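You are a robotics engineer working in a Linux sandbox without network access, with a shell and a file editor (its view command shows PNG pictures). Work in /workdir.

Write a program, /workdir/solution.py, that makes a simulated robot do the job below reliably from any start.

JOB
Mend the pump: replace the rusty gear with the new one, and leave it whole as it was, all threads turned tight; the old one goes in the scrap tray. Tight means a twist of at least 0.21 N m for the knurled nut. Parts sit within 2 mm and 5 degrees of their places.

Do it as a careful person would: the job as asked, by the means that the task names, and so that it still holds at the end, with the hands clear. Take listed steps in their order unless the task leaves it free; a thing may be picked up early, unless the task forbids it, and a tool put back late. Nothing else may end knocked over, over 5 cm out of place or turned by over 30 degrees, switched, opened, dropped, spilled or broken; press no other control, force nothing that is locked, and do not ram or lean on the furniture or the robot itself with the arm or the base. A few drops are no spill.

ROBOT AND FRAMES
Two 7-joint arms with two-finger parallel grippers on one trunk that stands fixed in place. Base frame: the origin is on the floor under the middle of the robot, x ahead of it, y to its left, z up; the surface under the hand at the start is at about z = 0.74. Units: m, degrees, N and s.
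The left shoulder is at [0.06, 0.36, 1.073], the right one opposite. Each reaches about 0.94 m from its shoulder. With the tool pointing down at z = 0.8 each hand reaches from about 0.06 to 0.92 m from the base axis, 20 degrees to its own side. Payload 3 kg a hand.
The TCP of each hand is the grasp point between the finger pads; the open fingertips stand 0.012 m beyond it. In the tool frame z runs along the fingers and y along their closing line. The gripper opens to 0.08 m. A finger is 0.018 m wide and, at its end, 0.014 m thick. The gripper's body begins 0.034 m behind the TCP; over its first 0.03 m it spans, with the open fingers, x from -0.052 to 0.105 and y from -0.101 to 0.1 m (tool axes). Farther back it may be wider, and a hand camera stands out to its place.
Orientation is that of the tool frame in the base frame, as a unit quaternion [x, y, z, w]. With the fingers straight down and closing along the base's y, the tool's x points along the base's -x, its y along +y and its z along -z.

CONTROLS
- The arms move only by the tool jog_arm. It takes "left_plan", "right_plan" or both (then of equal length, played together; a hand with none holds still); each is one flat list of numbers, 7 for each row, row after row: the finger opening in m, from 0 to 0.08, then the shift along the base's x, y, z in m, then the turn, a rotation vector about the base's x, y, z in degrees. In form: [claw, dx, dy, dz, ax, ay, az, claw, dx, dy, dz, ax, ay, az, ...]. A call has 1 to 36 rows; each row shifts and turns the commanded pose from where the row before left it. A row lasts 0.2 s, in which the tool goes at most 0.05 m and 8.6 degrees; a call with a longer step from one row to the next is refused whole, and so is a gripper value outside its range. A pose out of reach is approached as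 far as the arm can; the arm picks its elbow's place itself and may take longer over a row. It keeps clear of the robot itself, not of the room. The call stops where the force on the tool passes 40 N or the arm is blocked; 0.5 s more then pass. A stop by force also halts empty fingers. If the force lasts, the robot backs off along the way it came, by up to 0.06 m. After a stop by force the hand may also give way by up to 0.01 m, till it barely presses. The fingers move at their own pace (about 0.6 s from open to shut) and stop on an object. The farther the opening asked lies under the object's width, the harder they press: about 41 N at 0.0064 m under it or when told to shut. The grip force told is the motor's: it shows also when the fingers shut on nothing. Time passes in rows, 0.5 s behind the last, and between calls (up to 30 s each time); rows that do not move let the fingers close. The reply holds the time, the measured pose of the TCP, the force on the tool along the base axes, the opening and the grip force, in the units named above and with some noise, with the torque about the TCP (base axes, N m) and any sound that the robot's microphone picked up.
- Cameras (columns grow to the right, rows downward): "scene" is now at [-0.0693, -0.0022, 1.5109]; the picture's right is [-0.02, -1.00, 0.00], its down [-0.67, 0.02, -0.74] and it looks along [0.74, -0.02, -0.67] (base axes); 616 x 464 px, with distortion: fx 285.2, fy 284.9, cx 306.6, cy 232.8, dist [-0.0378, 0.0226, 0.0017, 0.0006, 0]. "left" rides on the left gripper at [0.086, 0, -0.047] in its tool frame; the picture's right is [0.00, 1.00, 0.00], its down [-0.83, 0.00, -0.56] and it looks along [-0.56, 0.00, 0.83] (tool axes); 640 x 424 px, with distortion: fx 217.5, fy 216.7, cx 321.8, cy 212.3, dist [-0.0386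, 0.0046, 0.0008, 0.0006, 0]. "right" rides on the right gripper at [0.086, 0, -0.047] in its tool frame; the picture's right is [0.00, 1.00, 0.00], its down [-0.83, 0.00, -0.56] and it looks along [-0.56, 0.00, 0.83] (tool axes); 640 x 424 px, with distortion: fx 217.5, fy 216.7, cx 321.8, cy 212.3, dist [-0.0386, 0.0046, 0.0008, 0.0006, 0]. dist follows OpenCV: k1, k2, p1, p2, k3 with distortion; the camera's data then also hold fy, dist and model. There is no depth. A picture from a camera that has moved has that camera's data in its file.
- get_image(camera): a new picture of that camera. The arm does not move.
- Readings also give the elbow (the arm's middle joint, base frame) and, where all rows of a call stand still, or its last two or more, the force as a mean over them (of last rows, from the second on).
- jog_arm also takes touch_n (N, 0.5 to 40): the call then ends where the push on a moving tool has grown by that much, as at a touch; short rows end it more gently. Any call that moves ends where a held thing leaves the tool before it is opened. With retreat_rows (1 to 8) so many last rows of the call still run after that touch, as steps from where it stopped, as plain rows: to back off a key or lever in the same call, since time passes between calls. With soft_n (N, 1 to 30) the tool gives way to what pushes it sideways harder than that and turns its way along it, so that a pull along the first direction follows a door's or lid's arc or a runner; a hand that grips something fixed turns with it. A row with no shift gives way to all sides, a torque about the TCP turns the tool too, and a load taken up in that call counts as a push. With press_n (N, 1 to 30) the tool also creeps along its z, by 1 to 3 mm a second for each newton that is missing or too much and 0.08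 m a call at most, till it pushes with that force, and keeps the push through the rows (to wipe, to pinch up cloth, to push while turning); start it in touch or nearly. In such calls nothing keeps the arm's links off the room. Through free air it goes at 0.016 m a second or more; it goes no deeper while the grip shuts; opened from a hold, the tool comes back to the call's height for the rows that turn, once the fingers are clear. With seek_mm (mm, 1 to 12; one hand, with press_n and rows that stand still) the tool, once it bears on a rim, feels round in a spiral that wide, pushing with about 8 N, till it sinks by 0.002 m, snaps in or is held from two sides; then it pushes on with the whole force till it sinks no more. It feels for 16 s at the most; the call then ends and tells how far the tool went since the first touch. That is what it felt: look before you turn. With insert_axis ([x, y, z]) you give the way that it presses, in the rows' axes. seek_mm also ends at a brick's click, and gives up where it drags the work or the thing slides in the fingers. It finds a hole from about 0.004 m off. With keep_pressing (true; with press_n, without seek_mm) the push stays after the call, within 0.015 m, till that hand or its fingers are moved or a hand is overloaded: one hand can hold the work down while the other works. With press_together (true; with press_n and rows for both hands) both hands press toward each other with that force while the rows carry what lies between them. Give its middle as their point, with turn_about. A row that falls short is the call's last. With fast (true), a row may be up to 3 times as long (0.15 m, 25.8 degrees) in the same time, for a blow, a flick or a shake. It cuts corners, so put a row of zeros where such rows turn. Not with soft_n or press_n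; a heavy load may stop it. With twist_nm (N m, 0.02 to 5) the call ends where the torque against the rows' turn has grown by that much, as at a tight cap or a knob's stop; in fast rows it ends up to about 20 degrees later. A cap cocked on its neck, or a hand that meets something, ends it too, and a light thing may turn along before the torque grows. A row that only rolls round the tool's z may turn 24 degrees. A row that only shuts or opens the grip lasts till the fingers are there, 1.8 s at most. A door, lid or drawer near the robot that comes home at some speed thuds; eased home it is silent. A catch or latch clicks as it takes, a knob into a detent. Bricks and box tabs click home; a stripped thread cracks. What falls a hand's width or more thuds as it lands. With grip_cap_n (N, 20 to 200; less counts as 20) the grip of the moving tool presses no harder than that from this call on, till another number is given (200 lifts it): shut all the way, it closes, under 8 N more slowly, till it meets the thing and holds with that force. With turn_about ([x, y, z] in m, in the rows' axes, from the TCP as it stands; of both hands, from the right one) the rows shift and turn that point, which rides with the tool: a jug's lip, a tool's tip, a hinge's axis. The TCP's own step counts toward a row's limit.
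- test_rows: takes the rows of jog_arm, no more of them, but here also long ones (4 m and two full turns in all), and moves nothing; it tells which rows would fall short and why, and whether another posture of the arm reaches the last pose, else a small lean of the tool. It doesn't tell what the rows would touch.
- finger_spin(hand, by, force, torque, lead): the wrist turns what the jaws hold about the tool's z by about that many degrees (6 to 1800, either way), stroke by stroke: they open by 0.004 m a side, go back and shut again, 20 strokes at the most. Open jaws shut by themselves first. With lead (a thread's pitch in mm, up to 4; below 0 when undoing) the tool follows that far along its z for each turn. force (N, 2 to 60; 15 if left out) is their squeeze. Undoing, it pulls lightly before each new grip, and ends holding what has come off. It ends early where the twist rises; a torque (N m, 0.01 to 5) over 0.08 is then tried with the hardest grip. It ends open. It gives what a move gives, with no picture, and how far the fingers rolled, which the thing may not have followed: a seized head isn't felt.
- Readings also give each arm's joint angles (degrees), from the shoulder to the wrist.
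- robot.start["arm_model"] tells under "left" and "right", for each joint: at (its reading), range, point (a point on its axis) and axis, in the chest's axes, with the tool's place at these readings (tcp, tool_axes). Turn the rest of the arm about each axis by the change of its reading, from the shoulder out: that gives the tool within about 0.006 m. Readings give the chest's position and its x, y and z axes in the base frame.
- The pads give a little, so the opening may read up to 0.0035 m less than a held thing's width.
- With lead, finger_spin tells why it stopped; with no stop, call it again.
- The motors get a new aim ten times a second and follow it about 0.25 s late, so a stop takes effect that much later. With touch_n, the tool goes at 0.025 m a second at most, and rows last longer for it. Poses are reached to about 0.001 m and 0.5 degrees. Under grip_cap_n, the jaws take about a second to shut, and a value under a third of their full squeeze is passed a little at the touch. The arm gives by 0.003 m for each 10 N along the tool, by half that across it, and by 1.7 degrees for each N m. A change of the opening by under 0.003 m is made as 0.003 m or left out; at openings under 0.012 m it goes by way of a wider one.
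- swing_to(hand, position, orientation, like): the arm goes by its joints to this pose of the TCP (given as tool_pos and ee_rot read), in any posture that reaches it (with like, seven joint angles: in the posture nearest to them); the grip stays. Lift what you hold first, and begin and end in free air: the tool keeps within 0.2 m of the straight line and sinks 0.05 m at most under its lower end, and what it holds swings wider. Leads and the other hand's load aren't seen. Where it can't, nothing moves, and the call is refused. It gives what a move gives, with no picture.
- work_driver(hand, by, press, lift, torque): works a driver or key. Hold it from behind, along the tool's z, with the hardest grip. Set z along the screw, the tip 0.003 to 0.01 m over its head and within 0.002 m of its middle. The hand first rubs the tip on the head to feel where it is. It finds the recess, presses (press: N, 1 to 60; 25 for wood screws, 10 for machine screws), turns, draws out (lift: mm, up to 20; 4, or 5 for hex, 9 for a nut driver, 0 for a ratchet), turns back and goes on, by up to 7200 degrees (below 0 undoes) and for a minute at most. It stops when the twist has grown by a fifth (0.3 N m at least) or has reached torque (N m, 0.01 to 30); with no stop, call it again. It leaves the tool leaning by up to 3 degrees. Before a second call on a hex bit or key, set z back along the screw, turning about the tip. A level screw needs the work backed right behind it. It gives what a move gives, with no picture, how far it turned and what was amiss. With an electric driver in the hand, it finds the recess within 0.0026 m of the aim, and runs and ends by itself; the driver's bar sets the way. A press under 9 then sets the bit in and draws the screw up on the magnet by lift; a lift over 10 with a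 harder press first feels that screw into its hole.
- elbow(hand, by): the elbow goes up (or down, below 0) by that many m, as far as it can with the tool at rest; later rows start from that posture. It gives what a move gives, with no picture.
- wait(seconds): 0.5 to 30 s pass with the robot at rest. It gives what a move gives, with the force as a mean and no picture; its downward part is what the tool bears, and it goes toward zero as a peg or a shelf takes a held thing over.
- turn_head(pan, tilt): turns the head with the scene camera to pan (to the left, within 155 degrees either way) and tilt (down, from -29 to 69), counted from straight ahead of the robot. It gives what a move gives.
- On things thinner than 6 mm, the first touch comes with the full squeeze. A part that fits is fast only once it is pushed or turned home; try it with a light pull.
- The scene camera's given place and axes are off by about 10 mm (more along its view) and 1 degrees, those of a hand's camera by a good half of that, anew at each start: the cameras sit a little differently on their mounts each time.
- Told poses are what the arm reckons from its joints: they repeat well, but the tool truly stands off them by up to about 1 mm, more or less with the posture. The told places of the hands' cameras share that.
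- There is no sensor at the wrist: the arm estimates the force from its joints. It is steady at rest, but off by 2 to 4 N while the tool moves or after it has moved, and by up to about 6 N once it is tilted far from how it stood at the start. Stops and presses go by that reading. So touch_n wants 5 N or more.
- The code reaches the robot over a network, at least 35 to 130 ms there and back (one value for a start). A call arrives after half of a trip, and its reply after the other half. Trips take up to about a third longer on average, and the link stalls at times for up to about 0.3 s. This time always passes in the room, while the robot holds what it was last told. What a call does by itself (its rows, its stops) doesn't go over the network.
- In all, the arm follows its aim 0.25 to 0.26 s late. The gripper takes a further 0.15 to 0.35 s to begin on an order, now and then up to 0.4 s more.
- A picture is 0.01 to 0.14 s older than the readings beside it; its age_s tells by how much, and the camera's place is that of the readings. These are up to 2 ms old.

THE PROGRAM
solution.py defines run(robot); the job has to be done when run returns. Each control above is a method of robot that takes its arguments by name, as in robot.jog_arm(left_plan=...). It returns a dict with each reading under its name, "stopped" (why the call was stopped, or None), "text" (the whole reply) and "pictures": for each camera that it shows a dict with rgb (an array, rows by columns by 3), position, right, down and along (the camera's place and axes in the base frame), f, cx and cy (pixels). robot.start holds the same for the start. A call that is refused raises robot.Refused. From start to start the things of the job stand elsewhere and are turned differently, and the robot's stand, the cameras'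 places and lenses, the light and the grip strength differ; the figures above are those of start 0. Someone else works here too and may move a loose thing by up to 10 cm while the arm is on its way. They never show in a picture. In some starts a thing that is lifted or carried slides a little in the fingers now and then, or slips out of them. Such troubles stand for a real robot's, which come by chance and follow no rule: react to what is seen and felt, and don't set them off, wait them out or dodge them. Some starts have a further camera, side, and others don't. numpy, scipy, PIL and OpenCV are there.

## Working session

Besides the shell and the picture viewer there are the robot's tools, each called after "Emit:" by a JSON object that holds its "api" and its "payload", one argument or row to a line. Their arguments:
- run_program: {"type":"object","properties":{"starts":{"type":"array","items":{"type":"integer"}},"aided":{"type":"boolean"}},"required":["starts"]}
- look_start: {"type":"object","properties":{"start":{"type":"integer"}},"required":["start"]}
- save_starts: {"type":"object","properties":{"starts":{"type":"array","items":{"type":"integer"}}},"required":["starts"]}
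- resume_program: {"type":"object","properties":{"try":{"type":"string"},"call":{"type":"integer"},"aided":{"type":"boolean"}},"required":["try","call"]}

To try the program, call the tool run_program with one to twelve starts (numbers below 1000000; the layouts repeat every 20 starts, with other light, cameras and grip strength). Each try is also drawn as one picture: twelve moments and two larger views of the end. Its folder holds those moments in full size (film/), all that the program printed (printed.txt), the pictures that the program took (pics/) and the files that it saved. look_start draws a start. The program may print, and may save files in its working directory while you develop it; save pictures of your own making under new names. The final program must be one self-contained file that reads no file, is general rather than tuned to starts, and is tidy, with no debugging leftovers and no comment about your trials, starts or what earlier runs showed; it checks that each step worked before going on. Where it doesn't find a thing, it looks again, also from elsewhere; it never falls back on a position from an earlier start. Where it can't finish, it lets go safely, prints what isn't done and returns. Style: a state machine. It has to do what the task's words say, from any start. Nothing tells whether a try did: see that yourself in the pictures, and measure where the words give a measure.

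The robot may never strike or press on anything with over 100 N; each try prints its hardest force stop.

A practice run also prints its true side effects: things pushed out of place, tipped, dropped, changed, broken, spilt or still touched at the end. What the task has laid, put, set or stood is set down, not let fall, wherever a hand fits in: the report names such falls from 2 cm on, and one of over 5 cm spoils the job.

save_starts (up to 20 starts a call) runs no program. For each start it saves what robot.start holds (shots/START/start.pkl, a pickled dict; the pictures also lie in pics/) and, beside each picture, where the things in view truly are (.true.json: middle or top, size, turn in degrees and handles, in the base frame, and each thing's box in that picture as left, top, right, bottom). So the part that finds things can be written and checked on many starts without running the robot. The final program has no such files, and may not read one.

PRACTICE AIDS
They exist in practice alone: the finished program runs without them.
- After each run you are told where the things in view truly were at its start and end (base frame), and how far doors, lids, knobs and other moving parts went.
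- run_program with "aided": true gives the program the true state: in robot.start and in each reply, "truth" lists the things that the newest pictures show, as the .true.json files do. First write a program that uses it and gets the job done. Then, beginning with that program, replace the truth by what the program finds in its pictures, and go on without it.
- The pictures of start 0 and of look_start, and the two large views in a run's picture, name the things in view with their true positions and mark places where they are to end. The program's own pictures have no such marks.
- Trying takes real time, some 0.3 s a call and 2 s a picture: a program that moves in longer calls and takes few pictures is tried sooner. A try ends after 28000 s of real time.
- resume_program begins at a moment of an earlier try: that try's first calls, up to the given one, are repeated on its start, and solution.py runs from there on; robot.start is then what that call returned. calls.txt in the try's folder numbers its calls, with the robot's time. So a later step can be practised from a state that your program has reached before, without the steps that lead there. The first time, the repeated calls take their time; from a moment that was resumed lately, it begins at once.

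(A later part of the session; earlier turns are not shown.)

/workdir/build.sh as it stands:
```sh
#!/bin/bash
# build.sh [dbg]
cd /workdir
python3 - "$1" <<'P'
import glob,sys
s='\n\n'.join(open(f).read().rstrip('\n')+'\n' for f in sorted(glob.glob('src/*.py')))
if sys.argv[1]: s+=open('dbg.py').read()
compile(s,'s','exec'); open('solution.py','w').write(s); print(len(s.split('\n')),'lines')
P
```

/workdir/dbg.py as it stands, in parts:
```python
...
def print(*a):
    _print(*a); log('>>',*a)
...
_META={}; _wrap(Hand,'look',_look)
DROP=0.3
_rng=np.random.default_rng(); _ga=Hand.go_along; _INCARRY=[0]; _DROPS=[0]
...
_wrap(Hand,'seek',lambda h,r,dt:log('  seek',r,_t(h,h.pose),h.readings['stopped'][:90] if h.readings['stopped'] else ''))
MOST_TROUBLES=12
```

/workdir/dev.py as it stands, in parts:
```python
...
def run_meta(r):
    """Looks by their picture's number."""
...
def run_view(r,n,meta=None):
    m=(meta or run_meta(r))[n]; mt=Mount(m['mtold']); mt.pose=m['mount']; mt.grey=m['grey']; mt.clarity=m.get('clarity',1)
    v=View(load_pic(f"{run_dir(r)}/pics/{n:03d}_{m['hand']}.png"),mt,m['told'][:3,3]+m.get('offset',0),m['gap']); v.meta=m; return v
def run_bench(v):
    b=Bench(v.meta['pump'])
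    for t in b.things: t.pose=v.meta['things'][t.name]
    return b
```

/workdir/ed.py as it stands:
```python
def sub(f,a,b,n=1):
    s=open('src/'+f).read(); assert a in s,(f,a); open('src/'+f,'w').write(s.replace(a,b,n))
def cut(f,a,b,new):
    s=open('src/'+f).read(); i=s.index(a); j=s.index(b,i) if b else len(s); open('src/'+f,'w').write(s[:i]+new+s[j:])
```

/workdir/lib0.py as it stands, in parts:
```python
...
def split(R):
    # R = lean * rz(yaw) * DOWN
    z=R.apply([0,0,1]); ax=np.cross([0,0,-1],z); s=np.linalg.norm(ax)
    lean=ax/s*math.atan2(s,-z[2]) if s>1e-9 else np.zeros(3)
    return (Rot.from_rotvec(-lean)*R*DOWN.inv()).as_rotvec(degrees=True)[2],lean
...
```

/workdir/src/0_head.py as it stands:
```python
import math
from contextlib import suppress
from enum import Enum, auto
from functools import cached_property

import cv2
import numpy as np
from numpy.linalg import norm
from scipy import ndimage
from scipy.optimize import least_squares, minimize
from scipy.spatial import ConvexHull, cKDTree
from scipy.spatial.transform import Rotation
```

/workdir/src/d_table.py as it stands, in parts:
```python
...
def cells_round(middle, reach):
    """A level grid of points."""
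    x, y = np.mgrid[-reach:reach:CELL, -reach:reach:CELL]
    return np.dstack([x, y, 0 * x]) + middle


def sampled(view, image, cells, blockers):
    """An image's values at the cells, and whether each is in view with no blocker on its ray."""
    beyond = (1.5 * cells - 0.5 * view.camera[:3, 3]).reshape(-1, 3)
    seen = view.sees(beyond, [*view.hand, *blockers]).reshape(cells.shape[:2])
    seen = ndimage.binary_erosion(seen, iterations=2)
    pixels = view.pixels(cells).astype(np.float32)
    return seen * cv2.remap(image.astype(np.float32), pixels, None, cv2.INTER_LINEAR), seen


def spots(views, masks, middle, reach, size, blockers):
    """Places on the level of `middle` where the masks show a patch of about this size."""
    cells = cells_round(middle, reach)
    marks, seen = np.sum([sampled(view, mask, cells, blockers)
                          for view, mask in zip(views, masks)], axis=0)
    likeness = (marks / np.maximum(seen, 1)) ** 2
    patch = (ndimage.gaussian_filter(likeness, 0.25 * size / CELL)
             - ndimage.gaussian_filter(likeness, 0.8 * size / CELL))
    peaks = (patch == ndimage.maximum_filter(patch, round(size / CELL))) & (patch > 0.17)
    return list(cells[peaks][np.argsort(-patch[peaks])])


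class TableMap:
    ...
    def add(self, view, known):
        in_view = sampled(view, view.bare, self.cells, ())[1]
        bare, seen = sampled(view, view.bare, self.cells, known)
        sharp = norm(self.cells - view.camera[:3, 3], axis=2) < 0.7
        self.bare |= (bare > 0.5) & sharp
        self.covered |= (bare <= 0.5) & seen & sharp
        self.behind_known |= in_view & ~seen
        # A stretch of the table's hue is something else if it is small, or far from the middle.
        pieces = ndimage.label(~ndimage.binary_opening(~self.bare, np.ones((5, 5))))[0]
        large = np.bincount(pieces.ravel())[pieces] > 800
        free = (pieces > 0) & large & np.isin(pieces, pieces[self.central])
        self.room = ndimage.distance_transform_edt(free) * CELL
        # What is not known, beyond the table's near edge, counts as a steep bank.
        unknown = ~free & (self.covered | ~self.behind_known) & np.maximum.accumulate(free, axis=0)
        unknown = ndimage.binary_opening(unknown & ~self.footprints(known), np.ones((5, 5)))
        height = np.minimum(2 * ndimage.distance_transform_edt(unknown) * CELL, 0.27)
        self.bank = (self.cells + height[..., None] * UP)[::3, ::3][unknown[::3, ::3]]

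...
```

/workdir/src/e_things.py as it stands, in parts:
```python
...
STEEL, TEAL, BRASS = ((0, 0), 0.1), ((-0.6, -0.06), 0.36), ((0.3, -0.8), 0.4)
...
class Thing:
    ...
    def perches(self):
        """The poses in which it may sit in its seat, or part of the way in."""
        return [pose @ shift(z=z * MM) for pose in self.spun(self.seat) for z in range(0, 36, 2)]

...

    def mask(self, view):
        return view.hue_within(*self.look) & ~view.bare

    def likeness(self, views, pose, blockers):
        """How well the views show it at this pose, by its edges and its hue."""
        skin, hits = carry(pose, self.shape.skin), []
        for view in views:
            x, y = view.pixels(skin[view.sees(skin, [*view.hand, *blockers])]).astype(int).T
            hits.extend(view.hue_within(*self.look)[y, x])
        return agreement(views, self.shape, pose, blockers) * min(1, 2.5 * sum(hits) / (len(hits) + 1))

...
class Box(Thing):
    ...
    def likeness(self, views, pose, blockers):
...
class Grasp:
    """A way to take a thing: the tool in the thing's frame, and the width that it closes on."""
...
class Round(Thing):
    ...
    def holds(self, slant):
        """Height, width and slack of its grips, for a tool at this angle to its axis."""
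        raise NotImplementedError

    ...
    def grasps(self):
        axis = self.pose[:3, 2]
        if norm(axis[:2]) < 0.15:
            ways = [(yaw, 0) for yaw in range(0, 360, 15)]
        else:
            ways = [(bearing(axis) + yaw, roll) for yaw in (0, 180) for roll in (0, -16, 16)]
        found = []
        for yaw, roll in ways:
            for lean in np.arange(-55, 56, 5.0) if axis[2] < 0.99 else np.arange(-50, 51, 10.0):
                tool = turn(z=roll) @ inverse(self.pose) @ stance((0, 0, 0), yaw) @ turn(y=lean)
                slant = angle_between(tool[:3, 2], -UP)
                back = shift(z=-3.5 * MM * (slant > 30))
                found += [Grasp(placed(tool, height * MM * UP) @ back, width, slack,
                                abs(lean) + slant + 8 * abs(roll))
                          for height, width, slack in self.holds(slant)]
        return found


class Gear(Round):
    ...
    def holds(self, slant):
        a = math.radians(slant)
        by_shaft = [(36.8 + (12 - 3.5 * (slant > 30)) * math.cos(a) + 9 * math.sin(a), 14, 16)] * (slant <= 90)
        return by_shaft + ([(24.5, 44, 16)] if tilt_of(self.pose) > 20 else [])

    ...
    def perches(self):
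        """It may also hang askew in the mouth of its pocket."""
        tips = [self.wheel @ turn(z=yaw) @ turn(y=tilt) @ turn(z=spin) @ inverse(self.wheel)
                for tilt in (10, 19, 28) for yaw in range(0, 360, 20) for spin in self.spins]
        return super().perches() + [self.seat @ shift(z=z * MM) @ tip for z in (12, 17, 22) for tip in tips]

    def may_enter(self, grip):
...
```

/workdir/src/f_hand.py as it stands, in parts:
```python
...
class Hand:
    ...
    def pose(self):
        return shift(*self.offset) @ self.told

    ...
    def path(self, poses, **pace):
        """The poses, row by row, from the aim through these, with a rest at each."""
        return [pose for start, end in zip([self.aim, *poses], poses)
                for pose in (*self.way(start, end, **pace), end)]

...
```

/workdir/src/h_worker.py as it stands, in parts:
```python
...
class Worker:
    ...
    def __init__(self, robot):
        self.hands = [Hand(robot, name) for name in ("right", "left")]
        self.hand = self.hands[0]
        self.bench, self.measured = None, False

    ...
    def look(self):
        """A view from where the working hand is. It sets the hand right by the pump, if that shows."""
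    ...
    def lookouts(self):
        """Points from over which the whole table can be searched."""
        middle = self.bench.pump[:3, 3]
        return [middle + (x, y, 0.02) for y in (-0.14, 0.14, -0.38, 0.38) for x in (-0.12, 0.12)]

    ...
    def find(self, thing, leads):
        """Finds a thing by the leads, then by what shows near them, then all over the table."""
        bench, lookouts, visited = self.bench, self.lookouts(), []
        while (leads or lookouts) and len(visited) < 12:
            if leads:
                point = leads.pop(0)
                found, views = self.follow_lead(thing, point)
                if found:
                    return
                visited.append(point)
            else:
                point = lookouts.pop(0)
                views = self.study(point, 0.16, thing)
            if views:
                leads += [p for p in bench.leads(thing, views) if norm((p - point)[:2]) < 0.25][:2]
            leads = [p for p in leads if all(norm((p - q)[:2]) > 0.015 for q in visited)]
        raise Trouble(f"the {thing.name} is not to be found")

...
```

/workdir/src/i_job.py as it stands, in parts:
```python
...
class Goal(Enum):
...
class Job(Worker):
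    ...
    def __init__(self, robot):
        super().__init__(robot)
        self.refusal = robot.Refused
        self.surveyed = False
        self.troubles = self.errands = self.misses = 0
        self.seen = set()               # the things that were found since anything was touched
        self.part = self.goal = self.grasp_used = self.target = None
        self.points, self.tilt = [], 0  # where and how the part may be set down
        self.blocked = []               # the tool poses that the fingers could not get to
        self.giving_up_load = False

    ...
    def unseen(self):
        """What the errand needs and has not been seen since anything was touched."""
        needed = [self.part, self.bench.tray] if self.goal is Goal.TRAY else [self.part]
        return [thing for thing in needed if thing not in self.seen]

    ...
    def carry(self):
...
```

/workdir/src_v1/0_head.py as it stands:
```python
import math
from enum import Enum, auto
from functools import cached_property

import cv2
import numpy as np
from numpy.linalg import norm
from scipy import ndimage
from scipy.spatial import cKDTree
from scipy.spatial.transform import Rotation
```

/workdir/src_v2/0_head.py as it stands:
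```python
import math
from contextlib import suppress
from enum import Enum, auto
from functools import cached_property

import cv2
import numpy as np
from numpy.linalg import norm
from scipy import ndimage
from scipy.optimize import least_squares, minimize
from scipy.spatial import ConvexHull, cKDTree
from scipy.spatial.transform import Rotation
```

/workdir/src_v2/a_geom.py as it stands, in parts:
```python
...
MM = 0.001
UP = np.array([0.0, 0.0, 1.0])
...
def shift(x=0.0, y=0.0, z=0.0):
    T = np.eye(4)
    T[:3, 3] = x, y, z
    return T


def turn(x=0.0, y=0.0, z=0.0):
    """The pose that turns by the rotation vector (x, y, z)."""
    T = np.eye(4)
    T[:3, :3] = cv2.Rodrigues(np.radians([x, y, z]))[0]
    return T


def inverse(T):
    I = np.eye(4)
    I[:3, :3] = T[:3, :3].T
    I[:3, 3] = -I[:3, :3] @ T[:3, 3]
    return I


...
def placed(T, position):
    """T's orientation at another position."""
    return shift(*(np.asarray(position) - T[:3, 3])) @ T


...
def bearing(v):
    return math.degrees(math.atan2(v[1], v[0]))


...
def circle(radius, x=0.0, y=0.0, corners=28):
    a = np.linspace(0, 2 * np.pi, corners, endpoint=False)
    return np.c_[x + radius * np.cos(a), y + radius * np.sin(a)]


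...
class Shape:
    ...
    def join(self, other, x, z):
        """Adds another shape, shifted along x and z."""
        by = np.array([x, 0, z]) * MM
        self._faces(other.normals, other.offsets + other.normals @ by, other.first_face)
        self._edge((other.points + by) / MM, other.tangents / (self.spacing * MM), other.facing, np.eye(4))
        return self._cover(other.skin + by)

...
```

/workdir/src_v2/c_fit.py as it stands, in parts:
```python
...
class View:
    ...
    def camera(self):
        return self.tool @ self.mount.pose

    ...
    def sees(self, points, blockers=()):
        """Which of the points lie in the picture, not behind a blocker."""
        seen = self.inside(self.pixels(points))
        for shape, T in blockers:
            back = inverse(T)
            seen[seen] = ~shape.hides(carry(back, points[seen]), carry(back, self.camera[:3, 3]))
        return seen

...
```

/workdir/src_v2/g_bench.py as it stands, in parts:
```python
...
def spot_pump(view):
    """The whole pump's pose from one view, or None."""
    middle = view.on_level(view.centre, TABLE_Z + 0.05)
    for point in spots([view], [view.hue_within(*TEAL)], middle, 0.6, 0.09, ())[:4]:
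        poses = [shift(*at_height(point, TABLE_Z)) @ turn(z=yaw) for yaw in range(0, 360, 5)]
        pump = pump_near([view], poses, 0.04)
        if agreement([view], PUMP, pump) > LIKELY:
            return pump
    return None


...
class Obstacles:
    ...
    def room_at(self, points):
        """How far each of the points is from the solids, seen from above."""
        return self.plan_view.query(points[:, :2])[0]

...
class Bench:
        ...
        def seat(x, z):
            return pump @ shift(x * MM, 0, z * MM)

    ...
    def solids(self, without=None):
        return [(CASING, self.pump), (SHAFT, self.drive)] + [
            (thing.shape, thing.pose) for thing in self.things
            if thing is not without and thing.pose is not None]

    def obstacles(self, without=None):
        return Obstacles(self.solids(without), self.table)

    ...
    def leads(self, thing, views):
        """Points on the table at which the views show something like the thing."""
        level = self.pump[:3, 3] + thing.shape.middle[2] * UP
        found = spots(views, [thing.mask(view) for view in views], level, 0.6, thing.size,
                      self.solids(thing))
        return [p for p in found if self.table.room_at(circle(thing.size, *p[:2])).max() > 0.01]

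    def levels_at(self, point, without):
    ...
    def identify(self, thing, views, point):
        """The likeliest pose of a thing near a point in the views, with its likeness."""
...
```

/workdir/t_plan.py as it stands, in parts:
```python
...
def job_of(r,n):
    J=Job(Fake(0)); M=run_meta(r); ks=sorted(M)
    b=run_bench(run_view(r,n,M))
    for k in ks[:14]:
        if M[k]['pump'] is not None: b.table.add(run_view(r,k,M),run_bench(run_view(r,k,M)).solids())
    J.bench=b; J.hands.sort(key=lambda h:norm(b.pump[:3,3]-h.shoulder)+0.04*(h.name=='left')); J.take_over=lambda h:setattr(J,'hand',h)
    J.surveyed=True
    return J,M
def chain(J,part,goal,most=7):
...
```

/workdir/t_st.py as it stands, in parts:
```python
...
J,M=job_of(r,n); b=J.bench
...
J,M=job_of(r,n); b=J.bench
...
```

View /tmp/v.png

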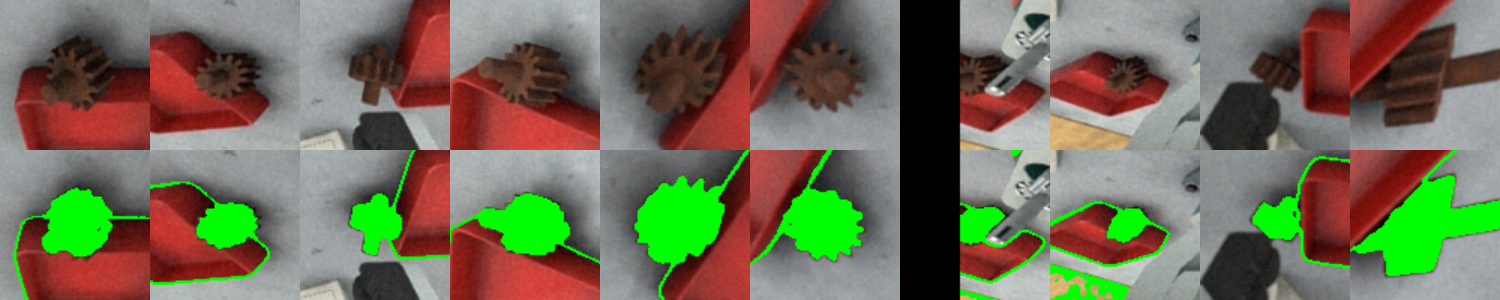

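```bash
cd /workdir; cp -r src src_v3; cat > /tmp/e.py <<'E'
from ed import *
sub('d_table.py','''def sampled(view, image, cells, blockers):
    """An image's values at the cells, and whether each is in view with no blocker on its ray."""
    beyond = (1.5 * cells - 0.5 * view.camera[:3, 3]).reshape(-1, 3)
    seen = view.sees(beyond, [*view.hand, *blockers]).reshape(cells.shape[:2])
    seen = ndimage.binary_erosion(seen, iterations=2)
''','''def sampled(view, image, cells, on_ray=(), in_front=()):
    """An image's values at the cells, and whether each is in view, clear of two sets of solids."""
    points = cells.reshape(-1, 3)
    seen = view.sees(1.5 * points - 0.5 * view.camera[:3, 3], [*view.hand, *on_ray])
    seen = ndimage.binary_erosion((seen & view.sees(points, in_front)).reshape(cells.shape[:2]), iterations=2)
''')
sub('d_table.py','def spots(views, masks, middle, reach, size, blockers):','def spots(views, masks, middle, size, on_ray=(), in_front=()):')
sub('d_table.py','''    cells = cells_round(middle, reach)
    marks, seen = np.sum([sampled(view, mask, cells, blockers)''','''    cells = cells_round(middle, 0.6)
    marks, seen = np.sum([sampled(view, mask, cells, on_ray, in_front)''')
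sub('d_table.py','sampled(view, view.bare, self.cells, ())[1]','sampled(view, view.bare, self.cells)[1]')
sub('g_bench.py','middle, 0.6, 0.09, ())[:4]','middle, 0.09)[:4]')
sub('g_bench.py','''        found = spots(views, [thing.mask(view) for view in views], level, 0.6, thing.size,
                      self.solids(thing))
''','''        solids = self.solids(thing)
        alike = solids[:2] if thing.look in (STEEL, TEAL) else []
        alike += [(other.shape, other.pose) for other in self.things
                  if other is not thing and other.pose is not None and thing.resembles(other)]
        found = spots(views, [thing.mask(view) for view in views], level, thing.size, alike, solids)
''')
sub('e_things.py','''    def mask(self, view):''','''    def resembles(self, other):
        """Whether another thing has about its hue."""
        return norm(np.subtract(self.look[0], other.look[0])) < self.look[1] + 0.1

    def mask(self, view):''')
sub('e_things.py','''        """It may also hang askew in the mouth of its pocket."""
        tips = [self.wheel @ turn(z=yaw) @ turn(y=tilt) @ turn(z=spin) @ inverse(self.wheel)
                for tilt in (10, 19, 28) for yaw in range(0, 360, 20) for spin in self.spins]
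        return super().perches() + [self.seat @ shift(z=z * MM) @ tip for z in (12, 17, 22) for tip in tips]
''','''        """It may also hang askew in the mouth of its pocket, or lie across it."""
        ways = [(z, tilt, yaw) for z in (12, 17, 22) for tilt in (10, 19, 28) for yaw in range(0, 360, 20)]
        ways += [(18, tilt, yaw) for tilt in range(42, 175, 12) for yaw in range(0, 360, 12)]
        return super().perches() + [
            self.seat @ shift(z=z * MM) @ self.wheel @ turn(z=yaw) @ turn(y=tilt) @ turn(z=spin)
            @ inverse(self.wheel) for z, tilt, yaw in ways for spin in self.spins]
''')
sub('e_things.py','''                back = shift(z=-3.5 * MM * (slant > 30))
                found += [Grasp(placed(tool, height * MM * UP) @ back, width, slack,
                                abs(lean) + slant + 8 * abs(roll))
                          for height, width, slack in self.holds(slant)]
''','''                for back in (0,) if slant <= 30 else (3.5, 7) if self.on_casing else (3.5,):
                    found += [Grasp(placed(tool, height * MM * UP) @ shift(z=-back * MM), width, slack,
                                    abs(lean) + slant + 8 * abs(roll) + 50 * (back > 5))
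                              for height, width, slack in self.holds(slant)]
''')
sub('e_things.py','''(3.5, 7) if self.on_casing else (3.5,)''','''(3.5, 7)''')
sub('h_worker.py','''        bench, lookouts, visited = self.bench, self.lookouts(), []
        while (leads or lookouts) and len(visited) < 12:
            if leads:
                point = leads.pop(0)
''','''        bench, lookouts, visited = self.bench, self.lookouts(), []
        on_top = [carry(bench.pump, np.array([x, 0, 0.07])) for x in (-0.02, 0.03, -0.06)]
        on_top = [point for point in on_top if leads and self.surveyed and norm(point - leads[0]) < 0.16]
        while (leads or on_top or lookouts) and len(visited) < 15:
            if leads or on_top:
                point = (leads or on_top).pop(0)
''')
sub('h_worker.py','Finds a thing by the leads, then by what shows near them, then all over the table.','Finds a thing by the leads and what shows near them, on the pump, then all over the table.')
sub('h_worker.py','self.bench, self.measured = None, False','self.bench, self.measured, self.surveyed = None, False, False')
sub('i_job.py','''        self.surveyed = False
''','')
sub('i_job.py','needed = [self.part, self.bench.tray] if','needed = [self.bench.tray, self.part] if')
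E
python3 /tmp/e.py; cat > t_leads.py <<'E'
from dev import *
np.set_printoptions(precision=0,suppress=True,linewidth=190)
r=sys.argv[1]; M=run_meta(r)
for a in sys.argv[3:]:
    V=[run_view(r,int(n),M) for n in a.split(',')]; b=run_bench(V[-1]); th=[t for t in b.things if sys.argv[2] in t.name][0]
    for n in sorted(M)[:8]: b.table.add(run_view(r,n,M),b.solids())
    t=time.time(); print(a,*[p[:2]*1e3 for p in b.leads(th,V)[:6]],round(time.time()-t,1))
E
python3 t_leads.py 031_start55 rusty 282,284 292,294 297,300 303,305; python3 t_id.py 031_start36 rusty 294,296@630,-120,810 335,337@630,-120,810;  python3 t_id.py 031_start55 rusty 303,305@682,196,764
```

```text
282,284 [558. 501.] [818. 497.] [882. 497.] [678. 493.] [498. 497.] [942. 493.] 0.3
292,294 [506. 513.] [454. 517.] [554. 513.] [690. 157.] [1102. -459.] [1042. -431.] 0.3
297,300 [670. 529.] [794. 529.] [470. 529.] 0.6
303,305 0.3
[294, 296] [ 630. -120.  810.] 0.8 (array([ 632.8, -122. ,  800.8]), 89.6) 13.3 s
[335, 337] [ 630. -120.  810.] 0.32 (array([ 632.3, -124.3,  801.6]), 80.2) 66.3 s
[303, 305] [682. 196. 764.] 0.62 (array([681.4, 195.2, 763.6]), 42.1) 9.0 s
```

```bash
cd /workdir; cat > /tmp/t.py <<'E'
import sys; sys.path.insert(0,'/workdir')
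from dev import *
np.set_printoptions(precision=0,suppress=True,linewidth=190)
r='031_start55'; M=run_meta(r)
for a in ['282,284','292,294','297,300','303,305']:
    V=[run_view(r,int(n),M) for n in a.split(',')]; b=run_bench(V[-1]); th=b.rusty
    print(b.tray.pose[:3,3]*1e3,bearing(b.tray.pose[:3,0]))
    b.tray.pose=shift(0.685,0.298,b.table.z)@turn(z=-99+90)
    for n in sorted(M)[:8]: b.table.add(run_view(r,n,M),b.solids())
    for yaw in (-9,-99):
        b.tray.pose=shift(0.685,0.298,b.table.z)@turn(z=yaw)
        print(a,yaw,round(b.tray.likeness(V,b.tray.pose,[]),2),*[p[:2]*1e3 for p in b.leads(th,V)[:6]])
for n in sorted(M):
    t=[t for t in (M[n]['truth'] or []) if t['name']=='scrap tray']
    if t and n<300: print(n,t[0]['centre'][:2],end=' ')
E
python3 /tmp/t.py | cut -c1-1500
```

```text
[680. 250. 739.] 89.47739894417305
282,284 -9 0.31 [558. 501.] [818. 497.] [882. 497.] [678. 493.] [498. 497.] [942. 493.]
282,284 -99 0.49 [678. 185.] [558. 501.] [818. 497.] [882. 497.] [678. 493.] [498. 497.]
[680. 250. 739.] 89.47739894417305
292,294 -9 0.33 [686. 181.] [506. 513.] [454. 517.] [554. 513.] [1102. -459.] [1042. -431.]
292,294 -99 0.45 [682. 185.] [506. 513.] [454. 517.] [554. 513.] [1102. -459.] [1042. -431.]
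[680. 250. 739.] 89.47739894417305
297,300 -9 0.34 [670. 529.] [794. 529.] [470. 529.]
297,300 -99 0.59 [670. 529.] [794. 529.] [470. 529.]
[680. 250. 739.] 89.47739894417305
303,305 -9 0.38
303,305 -99 0.7
3 [0.68, 0.25] 4 [0.68, 0.25] 8 [0.68, 0.25] 11 [0.68, 0.25] 14 [0.68, 0.25] 16 [0.68, 0.25] 24 [0.68, 0.25] 27 [0.68, 0.25] 29 [0.68, 0.25] 32 [0.68, 0.25] 34 [0.68, 0.25] 37 [0.68, 0.25] 39 [0.68, 0.25] 43 [0.68, 0.25] 117 [0.68, 0.25] 119 [0.68, 0.25] 123 [0.68, 0.25] 202 [0.68, 0.25] 205 [0.68, 0.25] 208 [0.68, 0.25] 226 [0.68, 0.25] 228 [0.68, 0.25] 231 [0.68, 0.25] 247 [0.68, 0.25] 249 [0.68, 0.25] 251 [0.68, 0.25] 253 [0.68, 0.25] 257 [0.68, 0.25] 259 [0.68, 0.25] 266 [0.68, 0.25] 282 [0.685, 0.298] 284 [0.685, 0.298] 297 [0.685, 0.298] 
```

```bash
cd /workdir; cat > /tmp/t.py <<'E'
import sys; sys.path.insert(0,'/workdir')
from dev import *
np.set_printoptions(precision=0,suppress=True,linewidth=190)
r='031_start55'; M=run_meta(r)
for a in ['297,300','303,305']:
    V=[run_view(r,int(n),M) for n in a.split(',')]; b=run_bench(V[-1]); th=b.rusty
    for n in sorted(M)[:8]: b.table.add(run_view(r,n,M),b.solids())
    b.tray.pose=shift(0.685,0.298,b.table.z)@turn(z=-99)
    print(a,*[p[:2]*1e3 for p in b.leads(th,V)[:6]])
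    lv=b.pump[:3,3]+0.028*UP
    print([p[:2]*1e3 for p in spots(V,[th.mask(v) for v in V],lv,0.045,[],b.solids(th))][:5])
    cells=cells_round(np.array([0.682,0.196,lv[2]]),0.04)
    for v in V:
        m,s=sampled(v,th.mask(v),cells,[],b.solids(th)); print('\n'.join(''.join('#' if mm>0.5 else '.' if ss else ' ' for mm,ss in zip(a,c)) for a,c in zip(m[::2],s[::2])));print('--')
E
python3 /tmp/t.py | cut -c1-300
```

```text
297,300 [670. 529.] [794. 529.] [470. 529.]
[array([674., 193.]), array([670., 529.]), array([790., 529.]), array([434., 529.]), array([ 702., -303.])]
                    
  ...#######.#...   
  ...#########..    
  ..###########.    
  ...###########    
  .....########     
  ......#######     
  ......###..##     
  .....####..#      
                    
--
                    
  .........#.....   
  ..#######.....    
  #############.    
  ##############    
  .############     
  ....#########     
  ......#####..     
  .......####.      
                    
--
303,305
[array([682., 197.]), array([ 230., -527.]), array([ 230., -455.]), array([ 134., -427.]), array([ 710., -315.])]
                    
  ............#..   
  ........#..#..    
  ...##########.    
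  ..############    
  ..###########     
  ...##########     
  .....#######.     
  ............      
                    
--
                    
  ..............#   
  .......##.#...    
  .....#########    
  ...###########    
  ...##########     
  ....#########     
  .....########     
  ......####..      
                    
--
```

```bash
cd /workdir; cat > /tmp/e.py <<'E'
from ed import *
sub('g_bench.py','''        return [p for p in found if self.table.room_at(circle(thing.size, *p[:2])).max() > 0.01]
''','''        obstacles = self.obstacles(thing)
        return [p for p in found if self.table.room_at(circle(thing.size, *p[:2])).max() > 0.01
                or obstacles.room_at(p[None])[0] < thing.size]
''')
E
python3 /tmp/e.py; python3 /tmp/t.py | grep '^[0-9]'; cat t_plan.py | head -60
```

```text
297,300 [674. 193.] [670. 529.] [794. 529.] [470. 529.]
303,305 [682. 197.]
from dev import *
np.set_printoptions(precision=1,suppress=True,linewidth=190)
class Fake:
    Refused=KeyError
    def __init__(s,n): s.start=start_of(n)
    def get_image(s,camera): return {'pictures':{camera:s.start['pictures'][camera]}}
    def test_rows(s,**k): return {'text':'ok'}
def job_of(r,n):
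    J=Job(Fake(0)); M=run_meta(r); ks=sorted(M)
    b=run_bench(run_view(r,n,M))
    for k in ks[:14]:
        if M[k]['pump'] is not None: b.table.add(run_view(r,k,M),run_bench(run_view(r,k,M)).solids())
    J.bench=b; J.hands.sort(key=lambda h:norm(b.pump[:3,3]-h.shoulder)+0.04*(h.name=='left')); J.take_over=lambda h:setattr(J,'hand',h)
    J.surveyed=True
    return J,M
def chain(J,part,goal,most=7):
    out=[]
    for _ in range(most):
        J.part,J.goal=part,goal; t=time.time(); s=J.plan()
        if s is State.DRAG:
            try: h,tool,way=J.bench.drag_for(part,J.hands)
            except Trouble as e: out.append('STUCK'); break
            part.pose=shift(*way)@part.pose; out.append(f'drag{way*1e3}'); continue
        g=inverse(J.grasp_used.tool); L=J.landing(J.hand,part.pose@J.grasp_used.tool,g,J.bench.obstacles(part)); part.pose=L
        if tilt_of(L)>100 and tilt_of(L)<120 and part in J.bench.nuts: part.pose=part.lying(at_height(part.middle,J.bench.table.z),bearing(L[:3,2]),73)
        out.append(f'{J.hand.name[0]}:{J.goal.name}{J.tilt}({time.time()-t:.0f}s)')
        if J.goal is goal: break
    else: out.append('LOOP')
    return out
if __name__=='__main__':
    import builtins; P=builtins.print
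    import dev; dev.print=lambda *a:None
    rng=np.random.default_rng(int(sys.argv[2]))
    r=sys.argv[1]; M=run_meta(r)
    # a moment with all parked and the rusty gear in the tray
    n=[k for k in M if M[k]['load']=='new gear'][0]; n=max(k for k in M if k<n)
    J,M=job_of(r,n); b=J.bench; P(n,b.pump[:3,3]*1e3,[b.is_in_the_way(p) for p in b.parts])
    for part,tilts in ((b.nuts[0],(73,180,90)),(b.new,(43,90,127,180)),(b.rusty,(90,127,180))):
        keep=part.pose
        for tilt in tilts:
            for _ in range(3):
                while True:
                    pose=part.lying(b.pump[:3,3]+[rng.uniform(-.2,.12),rng.uniform(-.25,.25),0],rng.uniform(0,360),tilt)
                    if b.obstacles(part).room_at(carry(pose,part.shape.skin)).min()>0.002: break
                part.pose=pose; at=(part.middle-b.pump[:3,3])[:2]*1e3
                P(part.name,tilt,at,*chain(J,part,Goal.TRAY if part is b.rusty else Goal.SEAT),flush=True)
        part.pose=keep
```

```bash
cd /workdir; cat > /tmp/t.py <<'E'
import sys; sys.path.insert(0,'/workdir')
from t_plan import *
import dev; dev.print=lambda *a:None
r='031_start36'
J,M=job_of(r,296); b=J.bench
V=[run_view(r,n,M) for n in (294,296)]
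pose,l=b.identify(b.rusty,V,np.array([.63,-.12,.81])); 
for yaw in (0,40,90,130):
    c=shift(*b.rusty.seat[:3,3]); b.rusty.pose=c@turn(z=yaw)@inverse(c)@pose
    print(yaw,*chain(J,b.rusty,Goal.TRAY))
r='031_start55'
J,M=job_of(r,305); b=J.bench; b.tray.pose=shift(0.685,0.298,b.table.z)@turn(z=-99)
V=[run_view(r,n,M) for n in (303,305)]
b.rusty.pose,l=b.identify(b.rusty,V,np.array([.682,.196,.764])); print(*chain(J,b.rusty,Goal.TRAY))
E
python3 /tmp/t.py
```

```text
0 r:TRAY43(2s)
40 r:TRAY43(2s)
90 r:TRAY43(2s)
130 r:TRAY43(1s)
r:TRAY0(1s)
```

```bash
cd /workdir; cat > /tmp/e.py <<'E'
from ed import *
sub('0_head.py','import math\n','''"""Mends the gear pump.

The nuts, the cover and the wear plate are taken off and parked on the table, the rusty gear goes
in the scrap tray, the new one in its pocket, and the pump is built up again and screwed tight.

Things are found by fitting their shapes to the edges in the hand cameras' pictures; the cameras
themselves are set right by the pump. The job is a state machine (class Job, at the end) that
looks at each part after every move, and chooses its next errand by what it has seen.
"""

import math
''')
E
python3 /tmp/e.py; sed -i 's/^DROP=0.3/DROP=0.0/; s/^MOST_TROUBLES=12//' dbg.py; ./build.sh; python3 -m pyflakes solution.py 2>&1 | head; awk 'length>110' solution.py | wc -l; awk 'length>100' solution.py | wc -l
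python3 - <<'E'
import ast,re,collections
s=open('/workdir/solution.py').read(); t=ast.parse(s)
names=set()
for n in ast.walk(t):
    if isinstance(n,(ast.FunctionDef,ast.ClassDef)): names.add(n.name)
    if isinstance(n,ast.Name) and isinstance(n.ctx,ast.Store): names.add(n.id)
    if isinstance(n,ast.Attribute) and isinstance(n.ctx,ast.Store): names.add(n.attr)
    if isinstance(n,ast.alias): names.add(n.asname or n.name)
print([n for n in names if len(re.findall(r'\b'+n+r'\b',s))<2])
E
./build.sh dbg
```

```text
2218 lines
python3.13: No module named pyflakes
6
67
['put_down', 'drag', 'screw', 'find_pump', 'recover', 'locate', 'unscrew', 'lift', 'survey', 'tighten', 'choose', 'release']
2319 lines
```

```bash
cd /workdir; awk 'length>108{print FILENAME": "$0}' src/*.py
```

```text
src/d_table.py:     seen = ndimage.binary_erosion((seen & view.sees(points, in_front)).reshape(cells.shape[:2]), iterations=2)
src/e_things.py:                 yield [pose @ middle @ way @ turn(z=a) @ inverse(middle) for way in ways for a in (0, -2, 2)], 0.008
src/e_things.py:         by_shaft = [(36.8 + (12 - 3.5 * (slant > 30)) * math.cos(a) + 9 * math.sin(a), 14, 16)] * (slant <= 90)
src/f_hand.py:         self.readings = self.robot.jog_arm(**self.plan(still), press_n=12, seek_mm=3, insert_axis=[0, 0, -1])
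src/g_bench.py:     shown = corners([pump_near([view], [pump @ turn(z=a) for a in range(-4, 5, 2)], 0.025) for view in views])
src/g_bench.py:             pose = thing.lying(at_height(carry(pose, thing.shape.middle), self.table.z), bearing(pose[:3, 0]))
src/g_bench.py:             poses = [refined([view], thing.shape, pose, spread, blockers, view.tool) for _, pose in found[:4]]
src/g_bench.py:         likeness, pose = fitted([slide @ spun for slide in slides for spun in thing.spun(grip)], 0.004, SLID)
src/g_bench.py:                    and obstacles.leave_room([(thing.shape, step @ thing.pose, 0)], -4 * MM) for step in steps):
src/h_worker.py:             for x, y, yaw in ((0.45, 0.3, 0), (0.55, 0.1, 0), (0.55, 0.4, 0), (0.6, 0.2, 90), (0.6, 0.2, -90)):
src/h_worker.py:                 hand.go(raised_to(hand.aim, HIGH), stance((x, math.copysign(y, hand.shoulder[1]), HIGH), yaw))
src/h_worker.py:         found = likeness > DOUBTFUL or (likeness > HINT / 2 and thing is bench.rusty and bench.is_scrapped(pose))
src/i_job.py:                 self.hands.sort(key=lambda hand: norm(pump[:3, 3] - hand.shoulder) + 0.04 * (hand.name == "left"))
src/i_job.py:                 return grasp.drawback + abs(hand.yaw_of(part.pose @ grasp.tool) - hand.yaw_of(hand.aim)) / 20
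```

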